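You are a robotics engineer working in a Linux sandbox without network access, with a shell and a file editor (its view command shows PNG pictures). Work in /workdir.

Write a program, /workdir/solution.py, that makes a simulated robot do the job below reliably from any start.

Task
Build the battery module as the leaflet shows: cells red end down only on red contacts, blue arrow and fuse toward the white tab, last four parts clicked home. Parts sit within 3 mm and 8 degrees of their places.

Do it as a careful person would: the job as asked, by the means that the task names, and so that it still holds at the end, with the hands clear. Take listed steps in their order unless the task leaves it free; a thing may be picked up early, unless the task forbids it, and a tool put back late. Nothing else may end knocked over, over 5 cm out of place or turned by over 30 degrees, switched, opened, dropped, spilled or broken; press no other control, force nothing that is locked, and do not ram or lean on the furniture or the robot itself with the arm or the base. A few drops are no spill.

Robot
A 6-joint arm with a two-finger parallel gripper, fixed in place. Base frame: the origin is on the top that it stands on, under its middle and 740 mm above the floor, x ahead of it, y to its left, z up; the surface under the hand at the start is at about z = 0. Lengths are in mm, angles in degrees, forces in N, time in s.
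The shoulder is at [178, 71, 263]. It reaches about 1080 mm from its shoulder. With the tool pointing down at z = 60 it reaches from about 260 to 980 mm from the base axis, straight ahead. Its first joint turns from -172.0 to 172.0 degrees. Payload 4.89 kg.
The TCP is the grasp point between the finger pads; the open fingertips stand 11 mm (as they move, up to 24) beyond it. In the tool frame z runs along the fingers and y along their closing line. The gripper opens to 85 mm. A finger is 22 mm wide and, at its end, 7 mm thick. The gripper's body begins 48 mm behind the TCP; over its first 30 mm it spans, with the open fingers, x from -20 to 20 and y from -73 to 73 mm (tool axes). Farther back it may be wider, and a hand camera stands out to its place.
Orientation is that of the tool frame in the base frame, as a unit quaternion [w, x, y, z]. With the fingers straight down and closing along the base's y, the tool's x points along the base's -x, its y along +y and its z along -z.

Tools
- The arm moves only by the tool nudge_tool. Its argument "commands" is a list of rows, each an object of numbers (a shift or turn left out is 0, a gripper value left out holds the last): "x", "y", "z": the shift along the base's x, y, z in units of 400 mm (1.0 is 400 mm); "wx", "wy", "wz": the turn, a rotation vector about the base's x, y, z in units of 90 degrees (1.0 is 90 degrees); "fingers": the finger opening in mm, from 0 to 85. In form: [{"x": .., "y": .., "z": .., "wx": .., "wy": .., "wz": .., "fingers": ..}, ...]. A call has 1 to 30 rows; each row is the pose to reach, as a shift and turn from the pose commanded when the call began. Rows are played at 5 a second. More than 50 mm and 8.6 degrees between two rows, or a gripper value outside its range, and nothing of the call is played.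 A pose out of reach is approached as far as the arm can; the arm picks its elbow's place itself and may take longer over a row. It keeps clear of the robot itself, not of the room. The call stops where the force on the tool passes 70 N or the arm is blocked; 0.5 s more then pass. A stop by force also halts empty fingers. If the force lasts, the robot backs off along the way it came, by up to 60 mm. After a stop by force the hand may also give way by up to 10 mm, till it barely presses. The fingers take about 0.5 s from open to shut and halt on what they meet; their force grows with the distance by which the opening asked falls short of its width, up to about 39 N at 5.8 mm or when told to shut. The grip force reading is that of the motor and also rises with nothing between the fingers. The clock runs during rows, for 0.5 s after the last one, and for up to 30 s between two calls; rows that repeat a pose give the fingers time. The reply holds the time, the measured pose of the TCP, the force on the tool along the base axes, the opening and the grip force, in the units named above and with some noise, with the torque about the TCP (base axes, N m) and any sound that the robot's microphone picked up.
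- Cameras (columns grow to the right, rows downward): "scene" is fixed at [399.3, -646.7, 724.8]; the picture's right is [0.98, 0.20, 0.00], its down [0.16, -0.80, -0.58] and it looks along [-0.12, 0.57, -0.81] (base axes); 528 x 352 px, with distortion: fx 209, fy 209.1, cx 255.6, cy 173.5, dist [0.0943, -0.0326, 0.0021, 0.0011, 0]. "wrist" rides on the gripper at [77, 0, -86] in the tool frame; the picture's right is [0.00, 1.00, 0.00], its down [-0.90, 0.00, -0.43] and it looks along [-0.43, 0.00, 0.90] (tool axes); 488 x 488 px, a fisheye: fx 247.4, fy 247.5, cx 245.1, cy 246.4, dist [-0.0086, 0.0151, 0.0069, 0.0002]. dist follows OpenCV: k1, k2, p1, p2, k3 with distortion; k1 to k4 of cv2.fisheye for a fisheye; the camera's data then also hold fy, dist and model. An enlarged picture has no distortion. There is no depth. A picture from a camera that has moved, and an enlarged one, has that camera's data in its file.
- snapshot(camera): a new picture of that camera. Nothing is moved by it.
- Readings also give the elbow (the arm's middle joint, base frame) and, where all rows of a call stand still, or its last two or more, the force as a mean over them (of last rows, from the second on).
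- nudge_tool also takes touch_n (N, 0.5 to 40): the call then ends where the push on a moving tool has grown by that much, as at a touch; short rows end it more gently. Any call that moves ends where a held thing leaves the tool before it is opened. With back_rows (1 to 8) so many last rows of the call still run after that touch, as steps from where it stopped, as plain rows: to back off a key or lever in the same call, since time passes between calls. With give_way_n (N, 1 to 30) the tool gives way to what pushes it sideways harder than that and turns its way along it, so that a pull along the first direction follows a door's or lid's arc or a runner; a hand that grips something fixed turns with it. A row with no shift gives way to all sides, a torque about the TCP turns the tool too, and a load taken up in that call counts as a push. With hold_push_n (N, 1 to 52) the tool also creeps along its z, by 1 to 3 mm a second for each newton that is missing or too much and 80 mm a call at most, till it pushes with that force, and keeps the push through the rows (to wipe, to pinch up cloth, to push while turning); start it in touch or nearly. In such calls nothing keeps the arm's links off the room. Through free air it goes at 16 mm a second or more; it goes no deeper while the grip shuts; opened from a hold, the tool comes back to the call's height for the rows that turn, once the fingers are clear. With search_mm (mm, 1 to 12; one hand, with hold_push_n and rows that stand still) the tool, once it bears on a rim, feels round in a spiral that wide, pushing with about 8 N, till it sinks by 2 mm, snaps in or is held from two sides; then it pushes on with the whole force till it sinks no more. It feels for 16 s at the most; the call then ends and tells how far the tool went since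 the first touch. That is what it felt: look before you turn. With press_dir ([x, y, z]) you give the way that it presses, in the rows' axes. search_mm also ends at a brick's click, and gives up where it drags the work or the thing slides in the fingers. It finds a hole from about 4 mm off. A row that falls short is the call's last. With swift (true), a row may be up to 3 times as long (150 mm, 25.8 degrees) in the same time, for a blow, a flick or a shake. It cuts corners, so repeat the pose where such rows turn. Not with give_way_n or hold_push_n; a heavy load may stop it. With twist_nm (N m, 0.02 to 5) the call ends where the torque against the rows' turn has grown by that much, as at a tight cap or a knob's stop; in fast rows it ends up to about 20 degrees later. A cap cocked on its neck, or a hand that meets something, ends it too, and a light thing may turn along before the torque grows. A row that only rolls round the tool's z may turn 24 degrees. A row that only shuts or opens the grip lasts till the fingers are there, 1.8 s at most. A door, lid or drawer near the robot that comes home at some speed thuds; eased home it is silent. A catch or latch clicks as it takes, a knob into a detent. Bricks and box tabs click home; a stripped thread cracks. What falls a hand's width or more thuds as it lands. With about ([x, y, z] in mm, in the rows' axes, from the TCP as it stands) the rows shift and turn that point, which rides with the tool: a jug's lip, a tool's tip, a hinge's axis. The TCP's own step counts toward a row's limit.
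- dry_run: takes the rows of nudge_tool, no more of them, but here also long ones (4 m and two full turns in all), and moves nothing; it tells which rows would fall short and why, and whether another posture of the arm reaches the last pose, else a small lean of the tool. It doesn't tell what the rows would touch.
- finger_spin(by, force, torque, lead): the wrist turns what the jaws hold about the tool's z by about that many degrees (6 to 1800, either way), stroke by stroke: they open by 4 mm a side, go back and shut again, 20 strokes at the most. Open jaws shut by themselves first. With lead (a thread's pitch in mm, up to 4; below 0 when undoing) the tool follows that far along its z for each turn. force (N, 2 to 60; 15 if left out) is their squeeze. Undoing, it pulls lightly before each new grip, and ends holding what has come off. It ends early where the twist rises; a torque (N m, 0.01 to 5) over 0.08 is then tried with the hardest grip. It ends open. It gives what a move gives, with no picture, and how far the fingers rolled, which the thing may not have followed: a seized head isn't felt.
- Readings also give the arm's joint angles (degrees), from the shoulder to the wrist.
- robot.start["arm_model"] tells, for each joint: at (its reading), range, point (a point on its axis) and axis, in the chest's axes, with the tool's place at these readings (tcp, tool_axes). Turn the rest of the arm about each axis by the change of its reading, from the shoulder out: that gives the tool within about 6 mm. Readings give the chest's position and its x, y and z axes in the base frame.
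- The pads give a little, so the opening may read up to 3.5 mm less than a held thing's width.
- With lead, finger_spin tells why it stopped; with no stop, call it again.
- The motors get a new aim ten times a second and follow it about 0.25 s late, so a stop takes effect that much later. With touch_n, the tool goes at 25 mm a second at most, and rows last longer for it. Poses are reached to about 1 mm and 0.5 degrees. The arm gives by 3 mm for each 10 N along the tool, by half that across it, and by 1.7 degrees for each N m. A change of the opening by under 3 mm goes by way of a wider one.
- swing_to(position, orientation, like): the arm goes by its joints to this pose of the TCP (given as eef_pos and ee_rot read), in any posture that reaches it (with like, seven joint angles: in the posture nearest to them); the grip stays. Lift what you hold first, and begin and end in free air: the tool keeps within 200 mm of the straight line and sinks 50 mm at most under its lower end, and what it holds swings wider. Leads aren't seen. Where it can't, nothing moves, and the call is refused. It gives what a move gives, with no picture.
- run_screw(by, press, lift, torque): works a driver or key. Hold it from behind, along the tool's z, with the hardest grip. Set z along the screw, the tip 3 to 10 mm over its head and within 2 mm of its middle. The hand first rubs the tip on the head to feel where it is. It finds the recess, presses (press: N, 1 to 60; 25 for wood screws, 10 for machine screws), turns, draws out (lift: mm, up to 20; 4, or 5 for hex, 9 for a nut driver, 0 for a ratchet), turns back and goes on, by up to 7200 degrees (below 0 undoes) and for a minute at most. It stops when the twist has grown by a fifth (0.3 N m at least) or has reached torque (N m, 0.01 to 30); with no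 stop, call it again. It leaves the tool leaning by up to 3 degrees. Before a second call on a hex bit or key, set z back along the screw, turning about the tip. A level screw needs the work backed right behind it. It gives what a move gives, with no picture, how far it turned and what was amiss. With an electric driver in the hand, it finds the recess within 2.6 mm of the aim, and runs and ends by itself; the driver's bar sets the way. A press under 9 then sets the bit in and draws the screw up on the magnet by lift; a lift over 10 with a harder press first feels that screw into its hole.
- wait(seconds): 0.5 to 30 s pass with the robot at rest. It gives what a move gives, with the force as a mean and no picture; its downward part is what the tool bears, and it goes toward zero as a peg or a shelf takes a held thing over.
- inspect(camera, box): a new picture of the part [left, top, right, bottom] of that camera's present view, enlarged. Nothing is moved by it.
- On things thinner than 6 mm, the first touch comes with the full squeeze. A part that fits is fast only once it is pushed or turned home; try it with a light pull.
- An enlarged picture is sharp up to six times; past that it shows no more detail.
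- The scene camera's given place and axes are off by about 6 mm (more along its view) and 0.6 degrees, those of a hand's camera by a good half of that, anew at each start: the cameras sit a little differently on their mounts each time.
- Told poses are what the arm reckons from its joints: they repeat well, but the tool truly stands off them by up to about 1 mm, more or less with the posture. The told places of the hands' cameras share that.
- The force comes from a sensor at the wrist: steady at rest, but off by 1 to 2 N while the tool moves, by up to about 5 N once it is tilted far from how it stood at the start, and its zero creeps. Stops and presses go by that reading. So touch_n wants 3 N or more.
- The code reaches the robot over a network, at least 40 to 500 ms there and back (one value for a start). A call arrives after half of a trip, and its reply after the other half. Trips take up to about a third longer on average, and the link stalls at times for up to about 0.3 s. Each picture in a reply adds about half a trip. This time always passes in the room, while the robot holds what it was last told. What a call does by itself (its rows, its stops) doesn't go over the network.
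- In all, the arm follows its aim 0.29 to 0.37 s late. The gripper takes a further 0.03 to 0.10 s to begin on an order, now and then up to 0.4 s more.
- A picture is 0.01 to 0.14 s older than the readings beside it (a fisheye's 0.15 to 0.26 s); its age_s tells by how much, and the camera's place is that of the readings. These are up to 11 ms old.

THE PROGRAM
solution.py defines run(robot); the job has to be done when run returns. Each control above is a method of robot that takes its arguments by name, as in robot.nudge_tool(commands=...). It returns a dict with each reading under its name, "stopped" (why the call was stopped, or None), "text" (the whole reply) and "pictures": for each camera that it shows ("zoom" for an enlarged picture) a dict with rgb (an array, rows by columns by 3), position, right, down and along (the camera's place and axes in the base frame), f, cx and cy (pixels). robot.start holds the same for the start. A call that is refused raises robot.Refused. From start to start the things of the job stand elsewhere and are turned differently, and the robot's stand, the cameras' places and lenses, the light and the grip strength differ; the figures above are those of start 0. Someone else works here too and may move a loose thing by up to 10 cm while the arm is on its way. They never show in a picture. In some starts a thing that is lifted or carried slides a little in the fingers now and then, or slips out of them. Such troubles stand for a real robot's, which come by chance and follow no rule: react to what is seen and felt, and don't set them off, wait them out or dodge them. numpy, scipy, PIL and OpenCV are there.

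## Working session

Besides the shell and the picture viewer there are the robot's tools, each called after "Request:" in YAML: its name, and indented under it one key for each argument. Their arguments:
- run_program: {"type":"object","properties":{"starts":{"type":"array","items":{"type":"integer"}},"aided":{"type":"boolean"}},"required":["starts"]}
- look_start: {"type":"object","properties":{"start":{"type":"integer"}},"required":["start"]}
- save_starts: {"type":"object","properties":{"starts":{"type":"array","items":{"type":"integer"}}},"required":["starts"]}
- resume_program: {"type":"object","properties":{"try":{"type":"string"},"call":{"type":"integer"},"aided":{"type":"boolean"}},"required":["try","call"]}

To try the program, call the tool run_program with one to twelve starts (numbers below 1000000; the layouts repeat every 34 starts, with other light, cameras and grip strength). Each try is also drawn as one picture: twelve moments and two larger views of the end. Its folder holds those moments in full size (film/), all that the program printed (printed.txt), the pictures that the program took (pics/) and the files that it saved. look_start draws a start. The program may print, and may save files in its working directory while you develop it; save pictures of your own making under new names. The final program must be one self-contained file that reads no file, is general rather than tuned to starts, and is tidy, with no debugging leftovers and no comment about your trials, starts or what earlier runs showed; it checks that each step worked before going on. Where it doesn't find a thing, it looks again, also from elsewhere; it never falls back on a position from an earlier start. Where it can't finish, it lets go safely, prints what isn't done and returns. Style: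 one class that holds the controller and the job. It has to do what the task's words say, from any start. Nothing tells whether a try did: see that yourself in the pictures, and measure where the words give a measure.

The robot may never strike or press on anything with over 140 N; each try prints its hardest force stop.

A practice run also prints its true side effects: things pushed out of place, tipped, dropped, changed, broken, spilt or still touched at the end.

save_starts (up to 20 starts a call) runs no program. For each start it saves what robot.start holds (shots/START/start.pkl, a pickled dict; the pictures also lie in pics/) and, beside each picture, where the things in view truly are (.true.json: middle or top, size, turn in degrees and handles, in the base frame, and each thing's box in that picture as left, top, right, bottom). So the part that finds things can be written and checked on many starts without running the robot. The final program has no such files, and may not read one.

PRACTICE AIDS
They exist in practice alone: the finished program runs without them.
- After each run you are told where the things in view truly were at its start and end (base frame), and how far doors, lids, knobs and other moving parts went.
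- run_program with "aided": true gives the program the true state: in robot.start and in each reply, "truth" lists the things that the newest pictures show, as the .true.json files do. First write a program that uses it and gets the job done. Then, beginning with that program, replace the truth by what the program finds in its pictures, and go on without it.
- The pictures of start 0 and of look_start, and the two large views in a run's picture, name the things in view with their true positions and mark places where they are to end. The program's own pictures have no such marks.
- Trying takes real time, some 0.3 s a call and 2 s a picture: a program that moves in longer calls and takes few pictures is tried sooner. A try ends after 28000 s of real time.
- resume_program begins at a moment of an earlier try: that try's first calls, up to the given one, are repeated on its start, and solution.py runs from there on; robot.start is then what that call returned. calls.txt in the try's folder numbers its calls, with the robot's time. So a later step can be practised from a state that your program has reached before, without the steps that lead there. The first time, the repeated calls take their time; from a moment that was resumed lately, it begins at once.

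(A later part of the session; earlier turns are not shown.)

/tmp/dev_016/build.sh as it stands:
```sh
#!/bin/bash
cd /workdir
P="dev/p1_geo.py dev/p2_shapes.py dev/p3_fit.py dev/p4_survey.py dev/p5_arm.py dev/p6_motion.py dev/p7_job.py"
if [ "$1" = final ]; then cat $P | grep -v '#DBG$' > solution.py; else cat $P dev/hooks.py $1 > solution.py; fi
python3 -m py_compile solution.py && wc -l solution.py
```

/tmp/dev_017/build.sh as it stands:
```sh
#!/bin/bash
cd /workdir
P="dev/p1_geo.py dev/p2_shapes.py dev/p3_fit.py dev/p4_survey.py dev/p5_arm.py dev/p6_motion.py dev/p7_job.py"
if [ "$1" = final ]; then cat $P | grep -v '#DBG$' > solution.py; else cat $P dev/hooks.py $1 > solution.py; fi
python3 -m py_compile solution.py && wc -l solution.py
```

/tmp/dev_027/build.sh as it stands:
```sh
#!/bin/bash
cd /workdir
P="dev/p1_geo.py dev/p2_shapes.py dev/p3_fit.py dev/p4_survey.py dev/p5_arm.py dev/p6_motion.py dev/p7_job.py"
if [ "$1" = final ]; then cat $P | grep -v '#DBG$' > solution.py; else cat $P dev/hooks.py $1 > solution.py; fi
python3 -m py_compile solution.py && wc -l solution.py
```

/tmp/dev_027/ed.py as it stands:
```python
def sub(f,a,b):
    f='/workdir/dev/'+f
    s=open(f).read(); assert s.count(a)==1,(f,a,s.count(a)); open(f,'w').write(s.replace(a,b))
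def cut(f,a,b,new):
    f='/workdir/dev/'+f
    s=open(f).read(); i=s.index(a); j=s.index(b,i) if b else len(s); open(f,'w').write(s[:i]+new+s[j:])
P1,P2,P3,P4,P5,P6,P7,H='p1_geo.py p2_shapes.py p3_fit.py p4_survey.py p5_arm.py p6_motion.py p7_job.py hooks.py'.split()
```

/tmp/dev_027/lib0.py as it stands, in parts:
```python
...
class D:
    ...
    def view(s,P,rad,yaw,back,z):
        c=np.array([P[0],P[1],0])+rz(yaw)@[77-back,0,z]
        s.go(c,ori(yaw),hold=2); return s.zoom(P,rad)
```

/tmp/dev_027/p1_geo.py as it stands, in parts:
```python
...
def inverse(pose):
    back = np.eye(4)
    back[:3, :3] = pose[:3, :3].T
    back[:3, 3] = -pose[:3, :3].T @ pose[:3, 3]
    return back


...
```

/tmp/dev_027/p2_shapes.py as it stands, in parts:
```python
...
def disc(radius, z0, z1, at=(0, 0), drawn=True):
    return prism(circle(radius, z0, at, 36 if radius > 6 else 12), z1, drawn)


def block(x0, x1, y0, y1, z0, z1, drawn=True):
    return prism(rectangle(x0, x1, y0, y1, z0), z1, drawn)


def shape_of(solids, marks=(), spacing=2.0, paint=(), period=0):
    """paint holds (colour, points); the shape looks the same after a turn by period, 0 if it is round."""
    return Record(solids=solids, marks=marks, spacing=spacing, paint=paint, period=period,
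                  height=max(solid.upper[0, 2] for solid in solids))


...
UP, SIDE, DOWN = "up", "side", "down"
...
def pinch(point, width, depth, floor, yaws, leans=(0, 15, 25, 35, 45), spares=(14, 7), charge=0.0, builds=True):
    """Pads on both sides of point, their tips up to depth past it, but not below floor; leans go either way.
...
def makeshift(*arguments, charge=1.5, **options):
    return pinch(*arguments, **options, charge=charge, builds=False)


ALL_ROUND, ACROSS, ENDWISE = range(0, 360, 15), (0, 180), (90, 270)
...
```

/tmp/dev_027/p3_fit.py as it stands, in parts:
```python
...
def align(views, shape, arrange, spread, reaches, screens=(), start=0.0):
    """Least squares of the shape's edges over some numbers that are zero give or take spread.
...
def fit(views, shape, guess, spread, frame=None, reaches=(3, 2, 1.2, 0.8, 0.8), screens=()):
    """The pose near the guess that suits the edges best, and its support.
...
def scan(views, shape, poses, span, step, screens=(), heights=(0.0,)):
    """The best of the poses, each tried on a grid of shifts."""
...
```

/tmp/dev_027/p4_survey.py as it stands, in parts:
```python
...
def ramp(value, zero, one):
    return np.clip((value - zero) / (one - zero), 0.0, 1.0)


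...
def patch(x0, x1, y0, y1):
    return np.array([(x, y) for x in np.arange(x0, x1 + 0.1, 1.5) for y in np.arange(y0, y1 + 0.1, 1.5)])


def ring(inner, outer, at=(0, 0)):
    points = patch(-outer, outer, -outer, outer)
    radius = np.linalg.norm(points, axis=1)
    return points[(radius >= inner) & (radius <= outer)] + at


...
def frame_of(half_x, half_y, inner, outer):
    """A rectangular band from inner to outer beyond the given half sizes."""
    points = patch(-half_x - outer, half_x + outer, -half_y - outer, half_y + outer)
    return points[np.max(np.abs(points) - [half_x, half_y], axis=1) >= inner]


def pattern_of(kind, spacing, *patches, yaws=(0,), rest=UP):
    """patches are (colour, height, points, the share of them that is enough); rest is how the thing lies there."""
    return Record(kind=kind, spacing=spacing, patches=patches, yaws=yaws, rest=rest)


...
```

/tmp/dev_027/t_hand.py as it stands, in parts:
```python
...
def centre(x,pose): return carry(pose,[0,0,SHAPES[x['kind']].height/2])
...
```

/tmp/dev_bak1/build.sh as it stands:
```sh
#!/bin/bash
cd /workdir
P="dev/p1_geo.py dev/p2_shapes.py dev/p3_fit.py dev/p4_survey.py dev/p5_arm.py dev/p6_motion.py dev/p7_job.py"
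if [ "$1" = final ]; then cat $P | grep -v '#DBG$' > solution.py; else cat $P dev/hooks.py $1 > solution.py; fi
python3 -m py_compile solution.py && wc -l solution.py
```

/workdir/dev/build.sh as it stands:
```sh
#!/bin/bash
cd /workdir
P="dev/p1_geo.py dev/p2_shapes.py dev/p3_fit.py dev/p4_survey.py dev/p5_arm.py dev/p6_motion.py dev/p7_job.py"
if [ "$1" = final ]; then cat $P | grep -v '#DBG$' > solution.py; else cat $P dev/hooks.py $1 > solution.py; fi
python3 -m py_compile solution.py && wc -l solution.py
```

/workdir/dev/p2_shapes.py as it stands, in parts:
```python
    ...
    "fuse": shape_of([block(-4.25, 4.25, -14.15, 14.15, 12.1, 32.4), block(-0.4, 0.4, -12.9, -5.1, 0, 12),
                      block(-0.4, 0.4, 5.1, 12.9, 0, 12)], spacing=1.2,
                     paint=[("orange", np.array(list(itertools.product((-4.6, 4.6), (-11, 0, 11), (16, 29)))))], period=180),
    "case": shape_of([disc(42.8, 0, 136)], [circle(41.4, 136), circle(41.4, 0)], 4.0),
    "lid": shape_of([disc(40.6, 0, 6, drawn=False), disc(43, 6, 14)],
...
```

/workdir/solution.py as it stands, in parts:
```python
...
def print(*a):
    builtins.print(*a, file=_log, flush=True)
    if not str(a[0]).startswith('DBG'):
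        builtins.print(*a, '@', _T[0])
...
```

```bash
cd /workdir && cat dev/p3_fit.py
```

```text
# ---------------------------------------------------------------- pictures

def camera_pose(picture):
    axes = np.column_stack([picture["right"], picture["down"], picture["along"]])
    pose = shift(*picture["position"])
    pose[:3, :3] = Rotation.from_matrix(axes).as_matrix()
    return pose


def make_view(picture, mount_error=np.eye(4)):
    return Record(rgb=np.asarray(picture["rgb"]), pose=camera_pose(picture) @ mount_error,
                  focal=np.array([picture["f"], picture.get("fy", picture["f"])]),
                  centre=np.array([picture["cx"], picture["cy"]]),
                  dist=picture.get("dist"), fisheye=picture.get("model") == "fisheye", slopes={},
                  classes={}, screens=[])


def to_pixels(view, points):
    """Pixels of points given in the camera's own frame."""
    side, depth = points[..., :2], points[..., 2:]
    if view.fisheye:
        off = np.linalg.norm(side, axis=-1, keepdims=True)
        angle = np.arctan2(off, depth)
        flat = side / np.maximum(off, 1e-9) * angle * np.polyval([*view.dist[::-1], 1.0], angle ** 2)
    else:
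        flat = side / np.maximum(depth, 1e-3)
        if view.dist is not None:
            square = np.sum(flat ** 2, axis=-1, keepdims=True)
            flat = flat * (1.0 + view.dist[0] * np.minimum(square, 2.0) + view.dist[1] * np.minimum(square, 2.0) ** 2)
    return flat * view.focal + view.centre


def project(view, points):
    return to_pixels(view, carry(inverse(view.pose), points))


def sample(image, pixels):
    """The image's values at the pixels; zero outside of it."""
    flat = np.clip(pixels, -9.0, 9999.0).reshape(-1, 2).astype(np.float32)
    grid = np.zeros((-(-len(flat) // 1000) * 1000, 2), np.float32)
    grid[:len(flat)] = flat
    values = cv2.remap(image, grid.reshape(-1, 1000, 2), None, cv2.INTER_LINEAR)
    return values.reshape(len(grid), -1)[:len(flat)].reshape(pixels.shape[:-1] + image.shape[2:])


def within(view, pixels, margin=3):
    return np.all((pixels > margin) & (pixels < np.array(view.rgb.shape[1::-1]) - 1 - margin), axis=-1)


def slopes(view, blur):
    """The colour structure tensor (xx, xy, yy) of a picture, blurred by so many pixels."""
    blur = round(max(blur, 1.3) * 2) / 2
    if blur not in view.slopes:
        rgb = (view.rgb.astype(np.float32) / 255.0) ** 0.75
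        colours = np.dstack([rgb.mean(axis=2), rgb[..., 0] - rgb[..., 1], rgb[..., 2] - rgb[..., 1]])
        colours = cv2.GaussianBlur(colours, (0, 0), blur) * float(2.5 * np.hypot(blur, 1.0) / 8.0)
        dx, dy = cv2.Sobel(colours, cv2.CV_32F, 1, 0), cv2.Sobel(colours, cv2.CV_32F, 0, 1)
        view.slopes[blur] = np.dstack([(dx * dx).sum(2), (dx * dy).sum(2), (dy * dy).sum(2)]).astype(np.float32)
    return view.slopes[blur]


def contrast(tensor, pixels, normals):
    """The size of the colour step across the given normals, less the step along them."""
    t = sample(tensor, pixels)
    x, y = normals[..., 0], normals[..., 1]
    return np.sqrt(np.maximum((t[..., 0] - t[..., 2]) * (x * x - y * y) + 4 * t[..., 1] * x * y, 0.0))


# ---------------------------------------------------------------- fitting shapes to edges

def blocked(solid, points, eye):
    """Whether the convex solid lies between each point and the eye."""
    start, end = points @ solid.normals.T - solid.offsets + 0.15, solid.normals @ eye - solid.offsets + 0.15
    with np.errstate(divide="ignore", invalid="ignore"):
        cut = start / (start - end)
    enter = np.where(start > 0, np.where(end < 0, cut, np.inf), 0.0).max(axis=1)
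    leave = np.where((start <= 0) & (end > 0), cut, 1.0).min(axis=1)
    return enter < leave


def hidden(points, eye, screens):
    """Whether one of the screens, each a pose and its solids, lies between each point and the eye."""
    covered = np.zeros(len(points), bool)
    for pose, solids in screens:
        back = inverse(pose)
        for solid in solids:
            covered |= blocked(solid, carry(back, points), carry(back, eye))
    return covered


def along_lines(starts, ends, spacing):
    counts = np.maximum(np.round(np.linalg.norm(ends - starts, axis=1) / spacing), 1).astype(int)
    line = np.repeat(np.arange(len(starts)), counts)
    share = np.concatenate([(np.arange(n) + 0.5) / n for n in counts])[:, None]
    return starts[line] + share * (ends - starts)[line], unit(ends - starts)[line]


def visible_edges(shape, eye, screens=()):
    """Points and directions on the shape's edges that the eye sees, all in the shape's frame."""
    starts, ends = [], []
    for solid in shape.solids:
        if solid.drawn:
            facing = solid.normals @ eye > solid.offsets
            sides, top, bottom = facing[:-2], facing[-2], facing[-1]
            corners = sides != np.roll(sides, 1) if solid.round else sides | np.roll(sides, 1)
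            for ring, shown in ((solid.upper, sides | top), (solid.lower, sides | bottom)):
                starts.append(ring[shown])
                ends.append(np.roll(ring, -1, axis=0)[shown])
            if solid.upper[0, 2] - solid.lower[0, 2] > 4:
                starts.append(solid.lower[corners])
                ends.append(solid.upper[corners])
    for mark in shape.marks:
        starts.append(mark)
        ends.append(np.roll(mark, -1, axis=0))
    points, directions = along_lines(np.vstack(starts), np.vstack(ends), shape.spacing)
    seen = ~hidden(points, eye, ((np.eye(4), shape.solids), *screens))
    return points[seen], directions[seen]


def outline(view, shape, pose, screens=()):
    """The shape's edge points in a picture: in its frame, as pixels, their normals, and pixels per mm."""
    back = inverse(pose)
    points, directions = visible_edges(shape, carry(back, spot(view.pose)), [(back @ p, s) for p, s in screens])
    pixels = project(view, carry(pose, points))
    run = project(view, carry(pose, points + 0.1 * directions)) - pixels
    scale = view.focal[0] / np.linalg.norm(carry(pose, [0, 0, shape.height / 2]) - spot(view.pose))
    keep = within(view, pixels) & (np.linalg.norm(run, axis=1) > 0.02 * scale)
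    return points[keep], pixels[keep], unit(run[keep])[:, ::-1] * [1, -1], scale


def nearest_edges(view, pixels, normals, reach, blur):
    """How far along each normal the best edge lies, in pixels, and how clear it is (0 to 1)."""
    steps = np.linspace(-reach, reach, 21)
    profile = contrast(slopes(view, blur), pixels[:, None] + steps[:, None] * normals[:, None], normals[:, None])
    inner = profile[:, 1:-1]
    peaks = (inner >= profile[:, :-2]) & (inner > profile[:, 2:])
    merit = peaks * inner / (inner + 0.08) * np.exp(-(steps[1:-1] / reach) ** 2)
    best, rows = merit.argmax(axis=1) + 1, np.arange(len(pixels))
    low, mid, high = (profile[rows, best + k] for k in (-1, 0, 1))
    fine = np.clip(0.5 * (high - low) / np.maximum(2 * mid - low - high, 1e-6), -0.5, 0.5)
    return steps[best] + fine * (steps[1] - steps[0]), peaks[rows, best - 1] * mid ** 2 / (mid ** 2 + 0.04 ** 2)


def align(views, shape, arrange, spread, reaches, screens=(), start=0.0):
    """Least squares of the shape's edges over some numbers that are zero give or take spread.

    arrange(numbers) gives the shape's pose and the cameras' poses.  Returns the numbers and the
    share of the edge points that have an edge of the picture on them.
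    """
    spread = np.asarray(spread, float)
    free, numbers, support = np.flatnonzero(spread), np.zeros(len(spread)) + start, 0.0
    for reach in reaches:
        pose, cameras = arrange(numbers)
        targets = []
        for view, camera in zip(views, cameras):
            moved = Record(**{**vars(view), "pose": camera})
            points, pixels, normals, scale = outline(moved, shape, pose, [*screens, *view.screens])
            if len(points) < 8:
                return numbers, 0.0
            offset, clear = nearest_edges(view, pixels, normals, max(reach * scale, 3.0), 0.15 * reach * scale)
            targets.append((view, points, pixels + offset[:, None] * normals, normals / scale, clear))

        def misses(trial):
            pose, cameras = arrange(trial)
            return np.concatenate([np.sum((to_pixels(view, carry(inverse(camera) @ pose, points)) - goal) * normals, 1)
                                   for (view, points, goal, normals, _), camera in zip(targets, cameras)])

        clear = np.concatenate([target[4] for target in targets])
        miss = misses(numbers)
        jacobian = np.column_stack([(misses(numbers + 0.01 * np.eye(len(spread))[k]) - miss) / 0.01 for k in free])
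        step, prior = np.zeros(len(free)), np.diag(spread[free] ** -2.0)
        for width in (0.6, 0.4, 0.25, 0.2):
            weight = clear / (1 + ((miss + jacobian @ step) / (width * reach)) ** 2) ** 2 / (0.25 + 0.25 * reach) ** 2
            weighted = jacobian.T * weight
            step = -np.linalg.solve(weighted @ jacobian + prior, weighted @ miss + prior @ numbers[free])
        numbers[free] += step
        support = float(np.mean(clear * (np.abs(miss + jacobian @ step) < 0.45)))
    return numbers, support


def fit(views, shape, guess, spread, frame=None, reaches=(3, 2, 1.2, 0.8, 0.8), screens=()):
    """The pose near the guess that suits the edges best, and its support.

    spread says how far the shape may be shifted and turned along and about the frame's axes.
    """
    frame = shift(*spot(guess)) if frame is None else frame
    held = inverse(frame) @ guess
    cameras = [view.pose for view in views]

    def arrange(numbers):
        return frame @ shift(*numbers[:3]) @ turn(*numbers[3:]) @ held, cameras

    numbers, support = align(views, shape, arrange, spread, reaches, screens)
    return arrange(numbers)[0], support


def painted(view, shape, pose, screens=(), shifts=0.0):
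    """How well the shape's colours show where they belong, from 0 to 1."""
    shares = []
    for colour, points in shape.paint:
        points = carry(pose, points)
        points = points[~hidden(points, spot(view.pose), [(pose, shape.solids), *screens])]
        if len(points):
            shares.append(sample(colour_classes(view)[colour], project(view, points + shifts)).mean(axis=-1))
    return np.mean(shares, axis=0) if shares else 1.0


def lettering(view, case, z, screens):
    """How much print shows on the case's wall at this height; its highlights run lengthwise and do not count."""
    rings = np.array([circle(42.8, z + step, corners=120) for step in np.arange(-10, 10.1, 0.5)])
    middles, eye = carry(case, rings[20]), spot(view.pose)
    facing = np.sum(unit(middles - carry(case, [0, 0, z])) * unit(eye - middles), axis=1) > 0.35
    shown = facing & ~hidden(middles, eye, [*screens, *view.screens]) & within(view, project(view, middles), 30)
    grey = sample(view.rgb.min(axis=2).astype(np.float32), project(view, carry(case, rings)))
    return np.sum(np.abs(np.diff(grey, axis=0)).mean(axis=0)[shown])


def likeness(views, shape, pose, shifts, step, screens=()):
    """How well edges and colours suit the shape at each of the shifts from the pose, which lie a step apart."""
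    score = np.zeros(len(shifts))
    for view in views:
        points, _, normals, scale = outline(view, shape, pose, [*screens, *view.screens])
        if len(points):
            pixels = project(view, carry(pose, points) + shifts[:, None])
            size = contrast(slopes(view, 0.6 * step * scale), pixels, normals)
            score += np.mean(size / (size + 0.1), axis=1) + 0.3 * painted(view, shape, pose, screens, shifts[:, None])
    return score


def scan(views, shape, poses, span, step, screens=(), heights=(0.0,)):
    """The best of the poses, each tried on a grid of shifts."""
    ticks = np.arange(-span, span + step / 2, step)
    shifts = np.array(list(itertools.product(ticks, ticks, heights)))
    scores = np.array([likeness(views, shape, pose, shifts, step, screens) for pose in poses])
    number, place = np.unravel_index(scores.argmax(), scores.shape)
    return shift(*shifts[place]) @ poses[number]


def fit_in_hand(view, shape, guess, pivot):
    """The pose and support of a held shape, which may have slid along the pads and swung about the pivot's y."""
    def shown(pose):
        return len(outline(view, shape, pose, view.screens)[0])

    slides = np.array(list(itertools.product(np.arange(-12, 12.1, 0.75), (-0.8, 0.0, 0.8), np.arange(-3, 30.1, 1.5))))
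    lengths, swings = np.linalg.norm(slides, axis=1), np.arange(-12, 13, 3)
    swung = [pivot @ turn(y=swing) @ inverse(pivot) @ guess for swing in swings]
    worth = np.minimum(np.array([shown(pose) for pose in swung]) / max(0.8 * shown(guess), 1), 1.0) ** 0.5
    scores = np.array([likeness([view], shape, pose, slides @ pivot[:3, :3].T, 0.75) for pose in swung])
    scores = worth[:, None] * scores - 0.004 * (np.abs(swings)[:, None] + lengths)
    results = []
    for reach, play, charge in ((2.5, 3, 0.0), (np.inf, np.inf, 0.05)):
        near = np.where((lengths < reach) & (np.abs(swings)[:, None] <= play), scores, -1.0)
        swing, slide = np.unravel_index(near.argmax(), near.shape)
        move = shift(*(pivot[:3, :3] @ slides[slide]))
        pose, support = fit([view], shape, move @ swung[swing], [1, 1, 1, 1, 2, 1], move @ pivot, (1.5, 1.2, 0.8, 0.8))
        results.append((pose, worth[swing] * support - charge))
    return max(results, key=lambda result: result[1])


def fit_freely(views, shape, middle, screens):
    """The pose and support of a shape whose middle is within some 25 mm of this point, however it is turned."""
    fits, centring = [], shift(z=-shape.height / 2)
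    for slope in np.arange(0, 181, 22.5):
        yaws = np.linspace(0, 360, max(1, round(20 * np.sin(np.radians(slope)))), endpoint=False)
        guesses = [standing(*middle, yaw) @ turn(y=slope) @ centring for yaw in yaws]
        start = scan(views, shape, guesses, 24, 4, screens, range(-20, 21, 5))
        fits.append(fit(views, shape, start, [6, 6, 6, 12, 12, 12], start @ inverse(centring), (6, 5, 4, 3, 2, 1.2, 0.8, 0.8), screens))
    return max(fits, key=lambda result: result[1] + 0.3 * painted(views[0], shape, result[0], screens))


def calibrate(views, base):
    """The error of the hand camera's mount and the base's pose, from several close views of its contacts."""
    shape, spread = SHAPES["base"], np.array([4, 4, 4, 0.6, 0.6, 0.6, 9, 9, 5])
    centres, seen = np.array([[*at, CONTACT_Z] for at in POCKETS]), []
    for view in views:
        guesses = [base @ standing(0, 0, z, yaw) for z in (-6, 0, 6) for yaw in (-6, 0, 6)]
        pose, support = fit([view], shape, scan([view], shape, guesses, 21, 3), [5, 5, 6, 1, 1, 5], reaches=(4, 3, 2, 1, 1))
        if support > 0.5:
            seen.append((view, project(view, carry(pose, centres))))

    def arrange(numbers):
        error = shift(*numbers[:3]) @ turn(*numbers[3:6])
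        return base @ standing(*numbers[6:8], 0, numbers[8]), error

    def misses(numbers):
        pose, error = arrange(numbers)
        return np.concatenate([(to_pixels(view, carry(inverse(view.pose @ error) @ pose, centres)) - pixels).ravel()
                               for view, pixels in seen] + [numbers / spread])

    def in_views(numbers):
        pose, error = arrange(numbers)
        return pose, [view.pose @ error for view in views]

    numbers, support = align(views, shape, in_views, spread, (2, 1.2, 0.8, 0.8), start=least_squares(misses, 0 * spread).x)
    return *arrange(numbers), support
```

```bash
cd /workdir && cat dev/p4_survey.py
```

```text
# ---------------------------------------------------------------- finding things by their colours

TABLE_RGB = np.array([140.0, 175.0, 200.0], np.float32)
GRID = 3.0


def ramp(value, zero, one):
    return np.clip((value - zero) / (one - zero), 0.0, 1.0)


def table_colour(view):
    pixels = view.rgb.reshape(-1, 3).astype(np.float32)
    r, g, b = pixels.T
    bluish = (b > 1.15 * r) & (g > 1.05 * r) & (b < 1.9 * r) & (g > 60)
    return np.median(pixels[bluish], axis=0) if bluish.mean() > 0.01 else TABLE_RGB


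def colour_classes(view):
    """How well each pixel suits each named colour (0 to 1), judged against the table's blue."""
    if view.classes:
        return view.classes
    rgb = cv2.GaussianBlur(view.rgb.astype(np.float32), (0, 0), 0.7) / table_colour(view) * TABLE_RGB + 1.0
    share = rgb / TABLE_RGB
    plain = ((np.ptp(share, axis=2) < 0.12) & (np.abs(share[..., 1] - 1) < 0.35)).astype(np.float32)
    light = (cv2.blur(share[..., 1] * plain, (91, 91)) + 0.02) / (cv2.blur(plain, (91, 91)) + 0.02)
    r, g, b = np.moveaxis(rgb / light[..., None], 2, 0)
    warm, yellow = (r - g) / (r + 20), (g - b) / (r + 20)
    classes = {
        "table": ramp(r / b, 0.84, 0.77) * ramp(r / b, 0.48, 0.58) * ramp(g / b, 1.02, 0.95) * ramp(g, 70, 105),
        "red": ramp(warm, 0.08, 0.25) * ramp(yellow, 0.2, 0.1),
        "orange": ramp(warm + yellow, 0.14, 0.22) * ramp(warm, 0.0, 0.05) * ramp(yellow, 0.06, 0.13) * ramp(yellow, 0.5, 0.4),
        "green": ramp((g - r) / (g + 10), 0.14, 0.26) * ramp((g - b) / (g + 10), -0.02, 0.08),
        "blue": ramp((b - g) / (b + 20), 0.18, 0.3) * ramp(b, 70, 110),
        "pale": ramp(r / b, 0.78, 0.9) * ramp(r / g, 1.25, 1.12) * ramp(g, 120, 160),
        "white": ramp(r / b, 0.78, 0.88) * ramp(r / g, 1.25, 1.12) * ramp(g, 175, 200),
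        "dark": ramp(np.maximum(np.maximum(r, g), b), 150, 105) * ramp(g / b, 1.3, 1.1),
        "black": ramp(np.maximum(np.maximum(r, g), b), 62, 38)}
    classes["cell"] = np.maximum(classes["red"], classes["green"])
    classes["light"] = 1 - classes["dark"]
    classes["open"] = np.maximum(classes["table"], 0.6 * classes["pale"])
    classes["taken"] = 1 - classes["table"]
    classes["bare"] = 1 - classes["green"]
    view.classes.update({name: values.astype(np.float32) for name, values in classes.items()})
    return view.classes


def silhouette(view, pose, solids, grow=2):
    """The pixels that the solids cover."""
    mask = np.zeros(view.rgb.shape[:2], np.uint8)
    for solid in solids:
        rims = np.stack([solid.lower, solid.upper])
        if not solid.round:
            rims = np.concatenate([rims + share * (np.roll(rims, 1, axis=1) - rims) for share in np.arange(8) / 8], axis=1)
        levels = np.linspace(rims[0], rims[1], 2 + int(solid.half[2] / 25))
        local = carry(inverse(view.pose) @ pose, levels)
        for slab in np.concatenate([local[:-1], local[1:]], axis=1):
            slab = slab[unit(slab)[:, 2] > (-0.2 if view.fisheye else 0.2)]
            if len(slab) > 2:
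                cv2.fillConvexPoly(mask, cv2.convexHull(np.round(to_pixels(view, slab)).astype(np.int32)), 1)
    return cv2.dilate(mask, np.ones((2 * grow + 1,) * 2, np.uint8)) > 0


def make_chart(views, frame, half):
    """A level grid round the frame's origin, on which the views' colours are laid at any height."""
    xs, ys = (np.arange(-(size // GRID), size // GRID + 1) * GRID for size in half)
    x, y = np.meshgrid(xs, ys, indexing="ij")
    layers = []
    for view in views:
        rows, columns = np.indices(view.rgb.shape[:2])
        clear = np.hypot(columns - view.centre[0], rows - view.centre[1]) < (1.08 if view.fisheye else 9) * view.focal[0]
        layers.append(Record(view=view, clear=clear.astype(np.float32), pixels={}))
        for pose, solids in view.screens:
            layers[-1].clear[silhouette(view, pose, solids, 3)] = 0
    return Record(layers=layers, frame=frame, points=carry(frame, np.dstack([x, y, 0 * x])), maps={})


def hide(chart, pose, solids):
    """Leaves out what the solids cover in the chart's pictures."""
    for layer in chart.layers:
        layer.clear[silhouette(layer.view, pose, solids)] = 0
    chart.maps.clear()


def chart_map(chart, colour, z):
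    """The colour's mean over the views at that height, and how well each place is seen."""
    if (colour, z) not in chart.maps:
        total = weights = 0.0
        for layer in chart.layers:
            if z not in layer.pixels:
                points = chart.points + [0, 0, z]
                steep = -unit(points - spot(layer.view.pose))[..., 2]
                layer.pixels[z] = project(layer.view, points).astype(np.float32), np.maximum(steep, 0) ** 4
            pixels, steep = layer.pixels[z]
            weight = steep * cv2.remap(layer.clear, pixels, None, cv2.INTER_LINEAR)
            total = total + weight * cv2.remap(colour_classes(layer.view)[colour], pixels, None, cv2.INTER_LINEAR)
            weights = weights + weight
        seen = ramp(weights, 0.0, 0.04)
        chart.maps[colour, z] = np.dstack([seen * total / (weights + 1e-6), seen]).astype(np.float32)
    return chart.maps[colour, z]


def patch(x0, x1, y0, y1):
    return np.array([(x, y) for x in np.arange(x0, x1 + 0.1, 1.5) for y in np.arange(y0, y1 + 0.1, 1.5)])


def ring(inner, outer, at=(0, 0)):
    points = patch(-outer, outer, -outer, outer)
    radius = np.linalg.norm(points, axis=1)
    return points[(radius >= inner) & (radius <= outer)] + at


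def matches(chart, pattern, count, least=0.2):
    """The best places of a pattern of colours on the chart, as (score, pose), best first."""
    best, yaws = np.zeros(chart.points.shape[:2]), np.zeros(chart.points.shape[:2])
    for yaw in pattern.yaws:
        score = 1.0
        for colour, z, points, enough in pattern.patches:
            cells = np.round(points @ turn(z=yaw)[:2, :2].T / GRID).astype(int)
            reach = np.abs(cells).max()
            kernel = np.zeros((2 * reach + 1,) * 2, np.float32)
            np.add.at(kernel, tuple((cells + reach).T), 1.0 / len(cells))
            mean = cv2.filter2D(chart_map(chart, colour, z), -1, kernel, borderType=cv2.BORDER_CONSTANT)
            value = mean[..., 0] / np.maximum(mean[..., 1], 0.5)
            score = score * (np.minimum(value / enough, 1.0) * 0.9 + 0.1 * value)
        yaws[score > best] = yaw
        best = np.maximum(best, score)
    best[np.linalg.norm(chart.points[..., :2] - SHOULDER[:2], axis=-1) < 170] = 0
    found = []
    while len(found) < count and best.max() > least:
        at = np.unravel_index(best.argmax(), best.shape)
        found.append((float(best[at]), standing(*chart.points[at][:2], 0, bearing(chart.frame[:3, 0]) + yaws[at])))
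        best[np.linalg.norm(chart.points - chart.points[at], axis=-1) < pattern.spacing] = 0
    return found


def frame_of(half_x, half_y, inner, outer):
    """A rectangular band from inner to outer beyond the given half sizes."""
    points = patch(-half_x - outer, half_x + outer, -half_y - outer, half_y + outer)
    return points[np.max(np.abs(points) - [half_x, half_y], axis=1) >= inner]


def pattern_of(kind, spacing, *patches, yaws=(0,), rest=UP):
    """patches are (colour, height, points, the share of them that is enough); rest is how the thing lies there."""
    return Record(kind=kind, spacing=spacing, patches=patches, yaws=yaws, rest=rest)


BASE_PATTERN = pattern_of(
    "fixture", 80, ("red", 16, np.vstack([ring(0, 8, at) for at in POCKETS[:6:2]]), 0.9),
    ("orange", 16, np.vstack([ring(0, 5, polar(52, a)) for a in (90, 180, 270)]), 0.8),
    ("white", 9, np.vstack([ring(0, 14, polar(72, a)) for a in (45, 135, 225, 315)]), 0.8), yaws=range(0, 360, 10))
PATTERNS = [
    pattern_of("case", 80, ("black", 130, ring(0, 36), 0.8), ("dark", 68, ring(0, 40), 0.95), ("dark", 9, ring(0, 40), 0.95),
               ("light", 130, ring(50, 58), 0.6), ("open", 0, ring(50, 70), 0.3)),
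    pattern_of("leaflet", 200, ("pale", 0, patch(-16, -4, -204, 204), 0.95), ("table", 0, patch(4, 16, -204, 204), 0.95),
               ("pale", 0, np.vstack([patch(-24, -4, *ends) for ends in ((-206, -186), (186, 206))]), 0.8),
               ("table", 0, np.vstack([patch(-16, 0, *ends) for ends in ((-240, -220), (220, 240))]), 0.7),
               yaws=range(-30, 31, 2)),
    pattern_of("cell", 24, ("red", 68, ring(6, 11), 0.8), ("cell", 45, ring(6, 10), 0.8), ("cell", 16, ring(6, 10), 0.6)),
    pattern_of("cell", 24, ("green", 16, patch(-29, 13, -9, 9), 0.85), ("red", 16, patch(21, 30, -9, 9), 0.7),
               ("bare", 16, np.vstack([patch(-29, 13, *ends) for ends in ((-22, -17), (17, 22))]), 0.9),
               yaws=range(0, 360, 15), rest=SIDE),
    pattern_of("board", 70, ("green", 9, ring(0, 36), 0.55), ("green", 9, ring(28, 36), 0.6), ("bare", 9, ring(46, 54), 0.9)),
    pattern_of("cell", 24, ("pale", 68, ring(0, 8), 0.7), ("green", 24, ring(0, 10), 0.3), ("cell", 9, ring(0, 10), 0.3),
               ("bare", 68, ring(18, 22), 0.7), rest=DOWN),
    pattern_of("fuse", 24, ("orange", 9, ring(0, 10), 0.8), rest=SIDE),
    pattern_of("cap", 24, ("blue", 16, ring(0, 10), 0.8), ("open", 9, ring(22, 30), 0.6)),
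    pattern_of("bus plate", 70, ("white", 9, ring(14, 37), 0.85), ("table", 9, ring(46, 54), 0.8)),
    pattern_of("lid", 80, ("dark", 9, ring(0, 39), 0.95), ("open", 9, ring(49, 58), 0.85)),
    pattern_of("rack", 100, ("pale", 9, frame_of(105, 55, -12, -3), 0.85), ("table", 0, frame_of(105, 55, 5, 14), 0.9),
               yaws=range(0, 180, 6)),
    pattern_of("fuse block", 40, ("white", 9, frame_of(25, 20, -12, -3), 0.85), ("table", 0, frame_of(25, 20, 6, 12), 0.85),
               yaws=range(0, 180, 15)),
    pattern_of("rest", 40, ("dark", 9, np.vstack([patch(x - 1.5, x + 1.5, -27, 27) for x in (-20, 20)]), 0.85),
               ("table", 0, np.vstack([patch(-9, 9, *ends) for ends in ((-27, -12), (12, 27))]), 0.8), yaws=range(0, 180, 15)),
    pattern_of("sleeve", 30, ("dark", 24, ring(0, 5), 0.6), ("light", 24, ring(12, 15), 0.8),
               ("pale", 24, ring(11, 14), 0.25), ("table", 9, ring(24, 32), 0.8)),
]
FALLEN = [
    pattern_of("case", 80, ("dark", 68, patch(-60, 60, -27, 27), 0.85), ("dark", 45, patch(-60, 60, -36, 36), 0.85),
               ("light", 68, frame_of(68, 43, 12, 24), 0.7), yaws=range(0, 180, 15), rest=SIDE),
    pattern_of("sleeve", 30, ("taken", 24, ring(0, 11), 0.9), ("table", 9, ring(27, 35), 0.8), rest=SIDE)]
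STRAY_COLOURS = {"cell": "green", "fuse": "orange", "cap": "blue"}


def thing_at(kind, pose, pattern=None, floor=0.0):
    """pattern is what it was found by; floor is the height of what it rests on."""
    return Record(kind=kind, pose=pose, solids=SHAPES[kind].solids, pattern=pattern, floor=floor)


def find_things(chart, wanted, least=0.6, patterns=PATTERNS):
    """Up to so many things of each kind.  Each one that is found is hidden from the search for the next."""
    things = []
    for pattern in patterns:
        count = wanted.get(pattern.kind, 0) - sum(thing.kind == pattern.kind for thing in things)
        if pattern.kind == "bus plate":
            hide(chart, chart.frame, SHAPES["fixture"].solids)
        for score, place in matches(chart, pattern, count, least) if count > 0 else ():
            things.append(thing_at(pattern.kind, place @ resting(pattern.kind, pattern.rest), pattern))
            things[-1].score = score  #DBG
            hide(chart, things[-1].pose, things[-1].solids)
    return things


def find_stray(chart, kind, known):
    """A part of this kind where its colour shows best outside of the known things, at any height; or None."""
    best, stray = 0.7, None
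    for z in range(9, 140, 10):
        mean = cv2.blur(chart_map(chart, STRAY_COLOURS[kind], z), (5, 5))
        shares = mean[..., 0] / np.maximum(mean[..., 1], 0.5)
        points, shares = chart.points[shares > best] + [0, 0, z], shares[shares > best]
        for thing in known:
            shares *= distance(thing.solids, carry(inverse(thing.pose), points)) > 6
        if shares.any():
            best, point = shares.max(), points[shares.argmax()]
            floor = max(z - LYING[kind][0], 1.0)
            stray = thing_at(kind, standing(*point[:2], floor) @ resting(kind, SIDE), floor=floor)
            print('DBG stray', kind, point, best)  #DBG
    return stray
```

```bash
cd /workdir && dev/build.sh final && awk 'length>120{print FILENAME":"FNR": "length}' dev/p*.py | wc -l && for f in dev/p*.py; do grep -v '#DBG$' $f | awk -v f=$f 'length>120{print f": "length": "$0}'; done; python3 - <<'E'
import ast,collections,re
src=open('/workdir/solution.py').read()
t=ast.parse(src)
names=collections.Counter(re.findall(r'[A-Za-z_][A-Za-z_0-9]*',src))
for n in ast.walk(t):
    if isinstance(n,ast.FunctionDef):
        if names[n.name]<2: print('unused fn',n.name)
        loc=collections.Counter(x.id for x in ast.walk(n) if isinstance(x,ast.Name) and isinstance(x.ctx,ast.Load))
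        for a in n.args.args:
            if a.arg!='self' and not loc[a.arg]: print('unused arg',n.name,a.arg)
        for x in ast.walk(n):
            if isinstance(x,ast.Name) and isinstance(x.ctx,ast.Store) and not loc[x.id] and x.id!='_': print('unused local',n.name,x.id)
for n in t.body:
    if isinstance(n,ast.Assign):
        for x in ast.walk(n.targets[0]):
            if isinstance(x,ast.Name) and names[x.id]<2: print('unused const',x.id)
E
```

```text
1759 solution.py
55
dev/p2_shapes.py: 125:     "board": shape_of([disc(38.5, 0, 2.5), block(18.3, 31.7, -17, 17, 2.5, 16.3), block(-31.7, -18.7, -13.2, 13.2, 2.5, 20)],
dev/p2_shapes.py: 125:                      paint=[("orange", np.array(list(itertools.product((-4.6, 4.6), (-11, 0, 11), (16, 29)))))], period=180),
dev/p2_shapes.py: 125:     ("board", UP): [pinch((25, 0, 12), 14, 5.5, 5, ENDWISE, spares=(9,)), pinch((25, 0, 12), 33.4, 5.5, 5, ACROSS, charge=1),
dev/p2_shapes.py: 130:     + [makeshift((*polar(40, a), 10), 6.5, 4, 5, (a + 90, a - 90), spares=(10,)) for a in ALL_ROUND if a % 180 in range(45, 136)],
dev/p3_fit.py: 136:         fits.append(fit(views, shape, start, [6, 6, 6, 12, 12, 12], start @ inverse(centring), (6, 5, 4, 3, 2, 1.2, 0.8, 0.8), screens))
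dev/p3_fit.py: 124:         pose, support = fit([view], shape, scan([view], shape, guesses, 21, 3), [5, 5, 6, 1, 1, 5], reaches=(4, 3, 2, 1, 1))
dev/p3_fit.py: 123:     numbers, support = align(views, shape, in_views, spread, (2, 1.2, 0.8, 0.8), start=least_squares(misses, 0 * spread).x)
dev/p4_survey.py: 126:         "orange": ramp(warm + yellow, 0.14, 0.22) * ramp(warm, 0.0, 0.05) * ramp(yellow, 0.06, 0.13) * ramp(yellow, 0.5, 0.4),
dev/p4_survey.py: 123:             rims = np.concatenate([rims + share * (np.roll(rims, 1, axis=1) - rims) for share in np.arange(8) / 8], axis=1)
dev/p4_survey.py: 121:         clear = np.hypot(columns - view.centre[0], rows - view.centre[1]) < (1.08 if view.fisheye else 9) * view.focal[0]
dev/p4_survey.py: 125:     pattern_of("case", 80, ("black", 130, ring(0, 36), 0.8), ("dark", 68, ring(0, 40), 0.95), ("dark", 9, ring(0, 40), 0.95),
dev/p4_survey.py: 121:     pattern_of("leaflet", 200, ("pale", 0, patch(-16, -4, -204, 204), 0.95), ("table", 0, patch(4, 16, -204, 204), 0.95),
dev/p4_survey.py: 122:     pattern_of("cell", 24, ("red", 68, ring(6, 11), 0.8), ("cell", 45, ring(6, 10), 0.8), ("cell", 16, ring(6, 10), 0.6)),
dev/p4_survey.py: 126:     pattern_of("board", 70, ("green", 9, ring(0, 36), 0.55), ("green", 9, ring(28, 36), 0.6), ("bare", 9, ring(46, 54), 0.9)),
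dev/p4_survey.py: 121:     pattern_of("cell", 24, ("pale", 68, ring(0, 8), 0.7), ("green", 24, ring(0, 10), 0.3), ("cell", 9, ring(0, 10), 0.3),
dev/p4_survey.py: 124:     pattern_of("fuse block", 40, ("white", 9, frame_of(25, 20, -12, -3), 0.85), ("table", 0, frame_of(25, 20, 6, 12), 0.85),
dev/p4_survey.py: 127:                ("table", 0, np.vstack([patch(-9, 9, *ends) for ends in ((-27, -12), (12, 27))]), 0.8), yaws=range(0, 180, 15)),
dev/p5_arm.py: 127: SIDE_STEPS = [polar(1.2, way) for way in (0, 180, 90, 270)] + [polar(2.3, way) for way in (0, 180, 90, 270, 45, 225, 135, 315)]
dev/p6_motion.py: 126:         rims = np.vstack([rim[::3 if solid.round else 1] for solid in self.held.solids for rim in (solid.lower, solid.upper)])
dev/p6_motion.py: 134:         for rise, bulge, slant in sorted(itertools.product(range(0, 400, 25), (0, 80, 160), (400, 30)), key=lambda way: sum(way[:2])):
dev/p6_motion.py: 129:         return [(other.pose, other.solids) for other in others if apart(other.pose, thing.pose) < 160] + [(np.eye(4), STAND[:1])]
dev/p6_motion.py: 122:             goals = [hand(x, y, z + more, straight_on - roll + change) for more in (0, 40, 80) for change in (0, 20, -20)]
dev/p6_motion.py: 122:                 places = [carry(self.base, [*place, 0])[:2] + self.scatter(15, 2) for place in LOOKOUTS[len(views):count]]
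dev/p6_motion.py: 150:             if count > min(self.failures, 8) and len(self.fixed) > 1 and not set(missing) & {"cell", "case", *(step.kind for step in self.steps[:1])}:
dev/p6_motion.py: 126:         strays = [find_stray(chart, kind, self.fixed + self.things + self.built) for kind in missing if kind in STRAY_COLOURS]
dev/p6_motion.py: 126:                 points = carry(upright(footing(thing.kind, thing.pose)), np.column_stack([points, 0 * points[:, 0] + z])[::7])
dev/p6_motion.py: 121:                 askew = fit(views, shape, start @ lying, [5, 5, 6, 9, 9, 8], start, (4, 3, 2, 2, 1.2, 0.8, 0.8), screens)
dev/p6_motion.py: 126:         if thing.kind in LYING and (thing.floor or (self.failures and support < (0.45 if thing.kind in REVERSIBLE else 0.7))):
dev/p6_motion.py: 121:             free, merit = fit_freely(views, shape, carry(thing.pose, [0, 0, shape.height / 2]), self.screens_near(thing))
dev/p6_motion.py: 121:             goals = [hand(*carry(case.pose, [0, 0, 68]), bearing(case.pose[:3, 2]) + side + change, lean) @ shift(z=-170)
dev/p6_motion.py: 126:             goals = [goal for goal, room in zip(goals, self.free_room(goals)) if room >= 1 and self.covered(case, goal) < 0.4]
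dev/p6_motion.py: 125:                 prints += [lettering(view, case.pose, z, self.screens_near(case)) for z in (LABEL_Z, shape.height - LABEL_Z)]
dev/p7_job.py: 121:         """The grips that there is room for, best first; those that also suit one of the goals come before all others."""
dev/p7_job.py: 131:             poses = [pose for k in picks for pose in (grips[k].pose, grips[k].pose @ shift(z=-20), grips[k].pose @ shift(z=-HOVER),
dev/p7_job.py: 139:                 grip.room, grip.suits = room, room > 0.4 and bool(self.seats_for(thing.kind, inverse(grip.pose) @ thing.pose, grip, goals))
dev/p7_job.py: 131:         if not goals or not grip.at.builds or (kind == "cell" and (grip.lean or (len(self.built) >= 3 and grip.at.point[2] < 55))):
dev/p7_job.py: 123:         if not self.feel(shift(z=-4 - doubt) @ tool, 3.5, slow=11 + 2 * doubt) or self.tool[2, 3] > tool[2, 3] + 4 + doubt:
dev/p7_job.py: 129:         cost = np.linalg.norm(points - spot(self.base), axis=1) + 0.3 * np.linalg.norm(points[:, :2] - self.aim[:2, 3], axis=1) \
dev/p7_job.py: 124:             + 4 * np.maximum(100 - clear, 0) + 3 * np.maximum(np.abs(radius - 590) - 150, 0) + self.scatter(30, len(points))
dev/p7_job.py: 124:         """Ways to set the held part down as plan_turns gives them, best first: those after which a grip suits the goals."""
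dev/p7_job.py: 124:             (suited if wanted and any(grip.suits for grip in self.rank_grips(left, goals)[:1]) else others).append(stations)
dev/p7_job.py: 127:             turns = {step.rest: 0, SIDE: 1 if step.rest == DOWN else 3}.get(rest_of(thing.pose), 2 if step.rest == DOWN else 4)
dev/p7_job.py: 131:             tool = self.base @ shift(*(() if aside is None else aside)) @ inverse(self.base) @ self.left_at @ inverse(held.in_hand)
dev/p7_job.py: 135:                 starts = [scan(views, shape, [shift(z=z) @ goal], span, 1.5, screens) for z, span in ((0, 0), (0, 3), (6, 9), (14, 9))]
dev/p7_job.py: 126:                 pose, support = max(fits, key=lambda result: result[1] - 0.008 * np.linalg.norm(spot(result[0]) - spot(goal)))
dev/p7_job.py: 129:                 seated = support > 0.56 and np.linalg.norm(off[:2]) < (4.5 if under else 3.5) and abs(off[2]) < 3.5 and askew < 7
dev/p7_job.py: 123:             screens = [(other.pose, other.solids) for other in self.built + [thing] if other.pose[2, 3] > under.pose[2, 3]]
dev/p7_job.py: 125:             pose, support = fit(views, shape, start, [1.5, 1.5, 0.3, 0, 0, 2], reaches=(1.5, 1.2, 0.8, 0.8), screens=screens)
dev/p7_job.py: 123:         """Presses with the fingertips on the parts that should have snapped in, as long as one of the snaps is lacking."""
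unused local find_things score
unused fn __init__
unused local check_table enough
```

```bash
cd /workdir && cp -r dev /tmp/dev_030 && cat dev/ed.py && cat > /tmp/tidy1.py <<'EOF'
exec(open('/workdir/dev/ed.py').read())
# ---- p2
sub(P2, '''    "board": shape_of([disc(38.5, 0, 2.5), block(18.3, 31.7, -17, 17, 2.5, 16.3), block(-31.7, -18.7, -13.2, 13.2, 2.5, 20)],
''', '''    "board": shape_of([disc(38.5, 0, 2.5), block(18.3, 31.7, -17, 17, 2.5, 16.3),
                       block(-31.7, -18.7, -13.2, 13.2, 2.5, 20)],
''')
sub(P2, '''block(-0.4, 0.4, 5.1, 12.9, 0, 12)], spacing=1.2,
                     paint=[("orange", np.array(list(itertools.product((-4.6, 4.6), (-11, 0, 11), (16, 29)))))], period=180),
''', '''block(-0.4, 0.4, 5.1, 12.9, 0, 12)], spacing=1.2, period=180,
                     paint=[("orange", np.array(list(itertools.product((-4.6, 4.6), (-11, 0, 11), (16, 29)))))]),
''')
sub(P2, '''ENDWISE, spares=(9,)), pinch((25, 0, 12), 33.4, 5.5, 5, ACROSS, charge=1),
                    makeshift((-25.2, 0, 14), 13, 6, 5, ENDWISE), makeshift(''', '''ENDWISE, spares=(9,)),
                    pinch((25, 0, 12), 33.4, 5.5, 5, ACROSS, charge=1),
                    makeshift((-25.2, 0, 14), 13, 6, 5, ENDWISE), makeshift(''')
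sub(P2, '''(a + 90, a - 90), spares=(10,)) for a in ALL_ROUND if''', '''(a + 90, a - 90), spares=(10,))
       for a in ALL_ROUND if''')
# ---- p3
sub(P3, '''        fits.append(fit(views, shape, start, [6, 6, 6, 12, 12, 12], start @ inverse(centring), (6, 5, 4, 3, 2, 1.2, 0.8, 0.8), screens))
''', '''        fits.append(fit(views, shape, start, [6, 6, 6, 12, 12, 12], start @ inverse(centring),
                        (6, 5, 4, 3, 2, 1.2, 0.8, 0.8), screens))
''')
sub(P3, '''        pose, support = fit([view], shape, scan([view], shape, guesses, 21, 3), [5, 5, 6, 1, 1, 5], reaches=(4, 3, 2, 1, 1))
''', '''        start = scan([view], shape, guesses, 21, 3)
        pose, support = fit([view], shape, start, [5, 5, 6, 1, 1, 5], reaches=(4, 3, 2, 1, 1))
''')
sub(P3, '''    numbers, support = align(views, shape, in_views, spread, (2, 1.2, 0.8, 0.8), start=least_squares(misses, 0 * spread).x)
''', '''    rough = least_squares(misses, 0 * spread).x
    numbers, support = align(views, shape, in_views, spread, (2, 1.2, 0.8, 0.8), start=rough)
''')
# ---- p4
sub(P4, '''ramp(warm, 0.0, 0.05) * ramp(yellow, 0.06, 0.13) * ramp(yellow, 0.5, 0.4),
''', '''ramp(warm, 0.0, 0.05)
        * ramp(yellow, 0.06, 0.13) * ramp(yellow, 0.5, 0.4),
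''')
sub(P4, '''            rims = np.concatenate([rims + share * (np.roll(rims, 1, axis=1) - rims) for share in np.arange(8) / 8], axis=1)
''', '''            sides = np.roll(rims, 1, axis=1) - rims
            rims = np.concatenate([rims + share * sides for share in np.arange(8) / 8], axis=1)
''')
sub(P4, '''        clear = np.hypot(columns - view.centre[0], rows - view.centre[1]) < (1.08 if view.fisheye else 9) * view.focal[0]
''', '''        radius = np.hypot(columns - view.centre[0], rows - view.centre[1]) / view.focal[0]
        clear = radius < (1.08 if view.fisheye else np.inf)
''')
cut(P4, 'PATTERNS = [', 'FALLEN = [', '''PATTERNS = [
    pattern_of("case", 80, ("black", 130, ring(0, 36), 0.8), ("dark", 68, ring(0, 40), 0.95),
               ("dark", 9, ring(0, 40), 0.95), ("light", 130, ring(50, 58), 0.6), ("open", 0, ring(50, 70), 0.3)),
    pattern_of("leaflet", 200, ("pale", 0, patch(-16, -4, -204, 204), 0.95),
               ("table", 0, patch(4, 16, -204, 204), 0.95),
               ("pale", 0, np.vstack([patch(-24, -4, *ends) for ends in ((-206, -186), (186, 206))]), 0.8),
               ("table", 0, np.vstack([patch(-16, 0, *ends) for ends in ((-240, -220), (220, 240))]), 0.7),
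               yaws=range(-30, 31, 2)),
    pattern_of("cell", 24, ("red", 68, ring(6, 11), 0.8), ("cell", 45, ring(6, 10), 0.8),
               ("cell", 16, ring(6, 10), 0.6)),
    pattern_of("cell", 24, ("green", 16, patch(-29, 13, -9, 9), 0.85), ("red", 16, patch(21, 30, -9, 9), 0.7),
               ("bare", 16, np.vstack([patch(-29, 13, *ends) for ends in ((-22, -17), (17, 22))]), 0.9),
               yaws=range(0, 360, 15), rest=SIDE),
    pattern_of("board", 70, ("green", 9, ring(0, 36), 0.55), ("green", 9, ring(28, 36), 0.6),
               ("bare", 9, ring(46, 54), 0.9)),
    pattern_of("cell", 24, ("pale", 68, ring(0, 8), 0.7), ("green", 24, ring(0, 10), 0.3),
               ("cell", 9, ring(0, 10), 0.3), ("bare", 68, ring(18, 22), 0.7), rest=DOWN),
    pattern_of("fuse", 24, ("orange", 9, ring(0, 10), 0.8), rest=SIDE),
    pattern_of("cap", 24, ("blue", 16, ring(0, 10), 0.8), ("open", 9, ring(22, 30), 0.6)),
    pattern_of("bus plate", 70, ("white", 9, ring(14, 37), 0.85), ("table", 9, ring(46, 54), 0.8)),
    pattern_of("lid", 80, ("dark", 9, ring(0, 39), 0.95), ("open", 9, ring(49, 58), 0.85)),
    pattern_of("rack", 100, ("pale", 9, frame_of(105, 55, -12, -3), 0.85), ("table", 0, frame_of(105, 55, 5, 14), 0.9),
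               yaws=range(0, 180, 6)),
    pattern_of("fuse block", 40, ("white", 9, frame_of(25, 20, -12, -3), 0.85),
               ("table", 0, frame_of(25, 20, 6, 12), 0.85), yaws=range(0, 180, 15)),
    pattern_of("rest", 40, ("dark", 9, np.vstack([patch(x - 1.5, x + 1.5, -27, 27) for x in (-20, 20)]), 0.85),
               ("table", 0, np.vstack([patch(-9, 9, *ends) for ends in ((-27, -12), (12, 27))]), 0.8),
               yaws=range(0, 180, 15)),
    pattern_of("sleeve", 30, ("dark", 24, ring(0, 5), 0.6), ("light", 24, ring(12, 15), 0.8),
               ("pale", 24, ring(11, 14), 0.25), ("table", 9, ring(24, 32), 0.8)),
]
''')
EOF
python3 /tmp/tidy1.py && grep -n "FALLEN = \[" -B2 -A2 dev/p4_survey.py
```

```text
def sub(f,a,b):
    f='/workdir/dev/'+f
    s=open(f).read(); assert s.count(a)==1,(f,a,s.count(a)); open(f,'w').write(s.replace(a,b))
def cut(f,a,b,new):
    f='/workdir/dev/'+f
    s=open(f).read(); i=s.index(a); j=s.index(b,i) if b else len(s); open(f,'w').write(s[:i]+new+s[j:])
P1,P2,P3,P4,P5,P6,P7,H='p1_geo.py p2_shapes.py p3_fit.py p4_survey.py p5_arm.py p6_motion.py p7_job.py hooks.py'.split()
185-               ("pale", 24, ring(11, 14), 0.25), ("table", 9, ring(24, 32), 0.8)),
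186-]
187:FALLEN = [
188-    pattern_of("case", 80, ("dark", 68, patch(-60, 60, -27, 27), 0.85), ("dark", 45, patch(-60, 60, -36, 36), 0.85),
189-               ("light", 68, frame_of(68, 43, 12, 24), 0.7), yaws=range(0, 180, 15), rest=SIDE),
```

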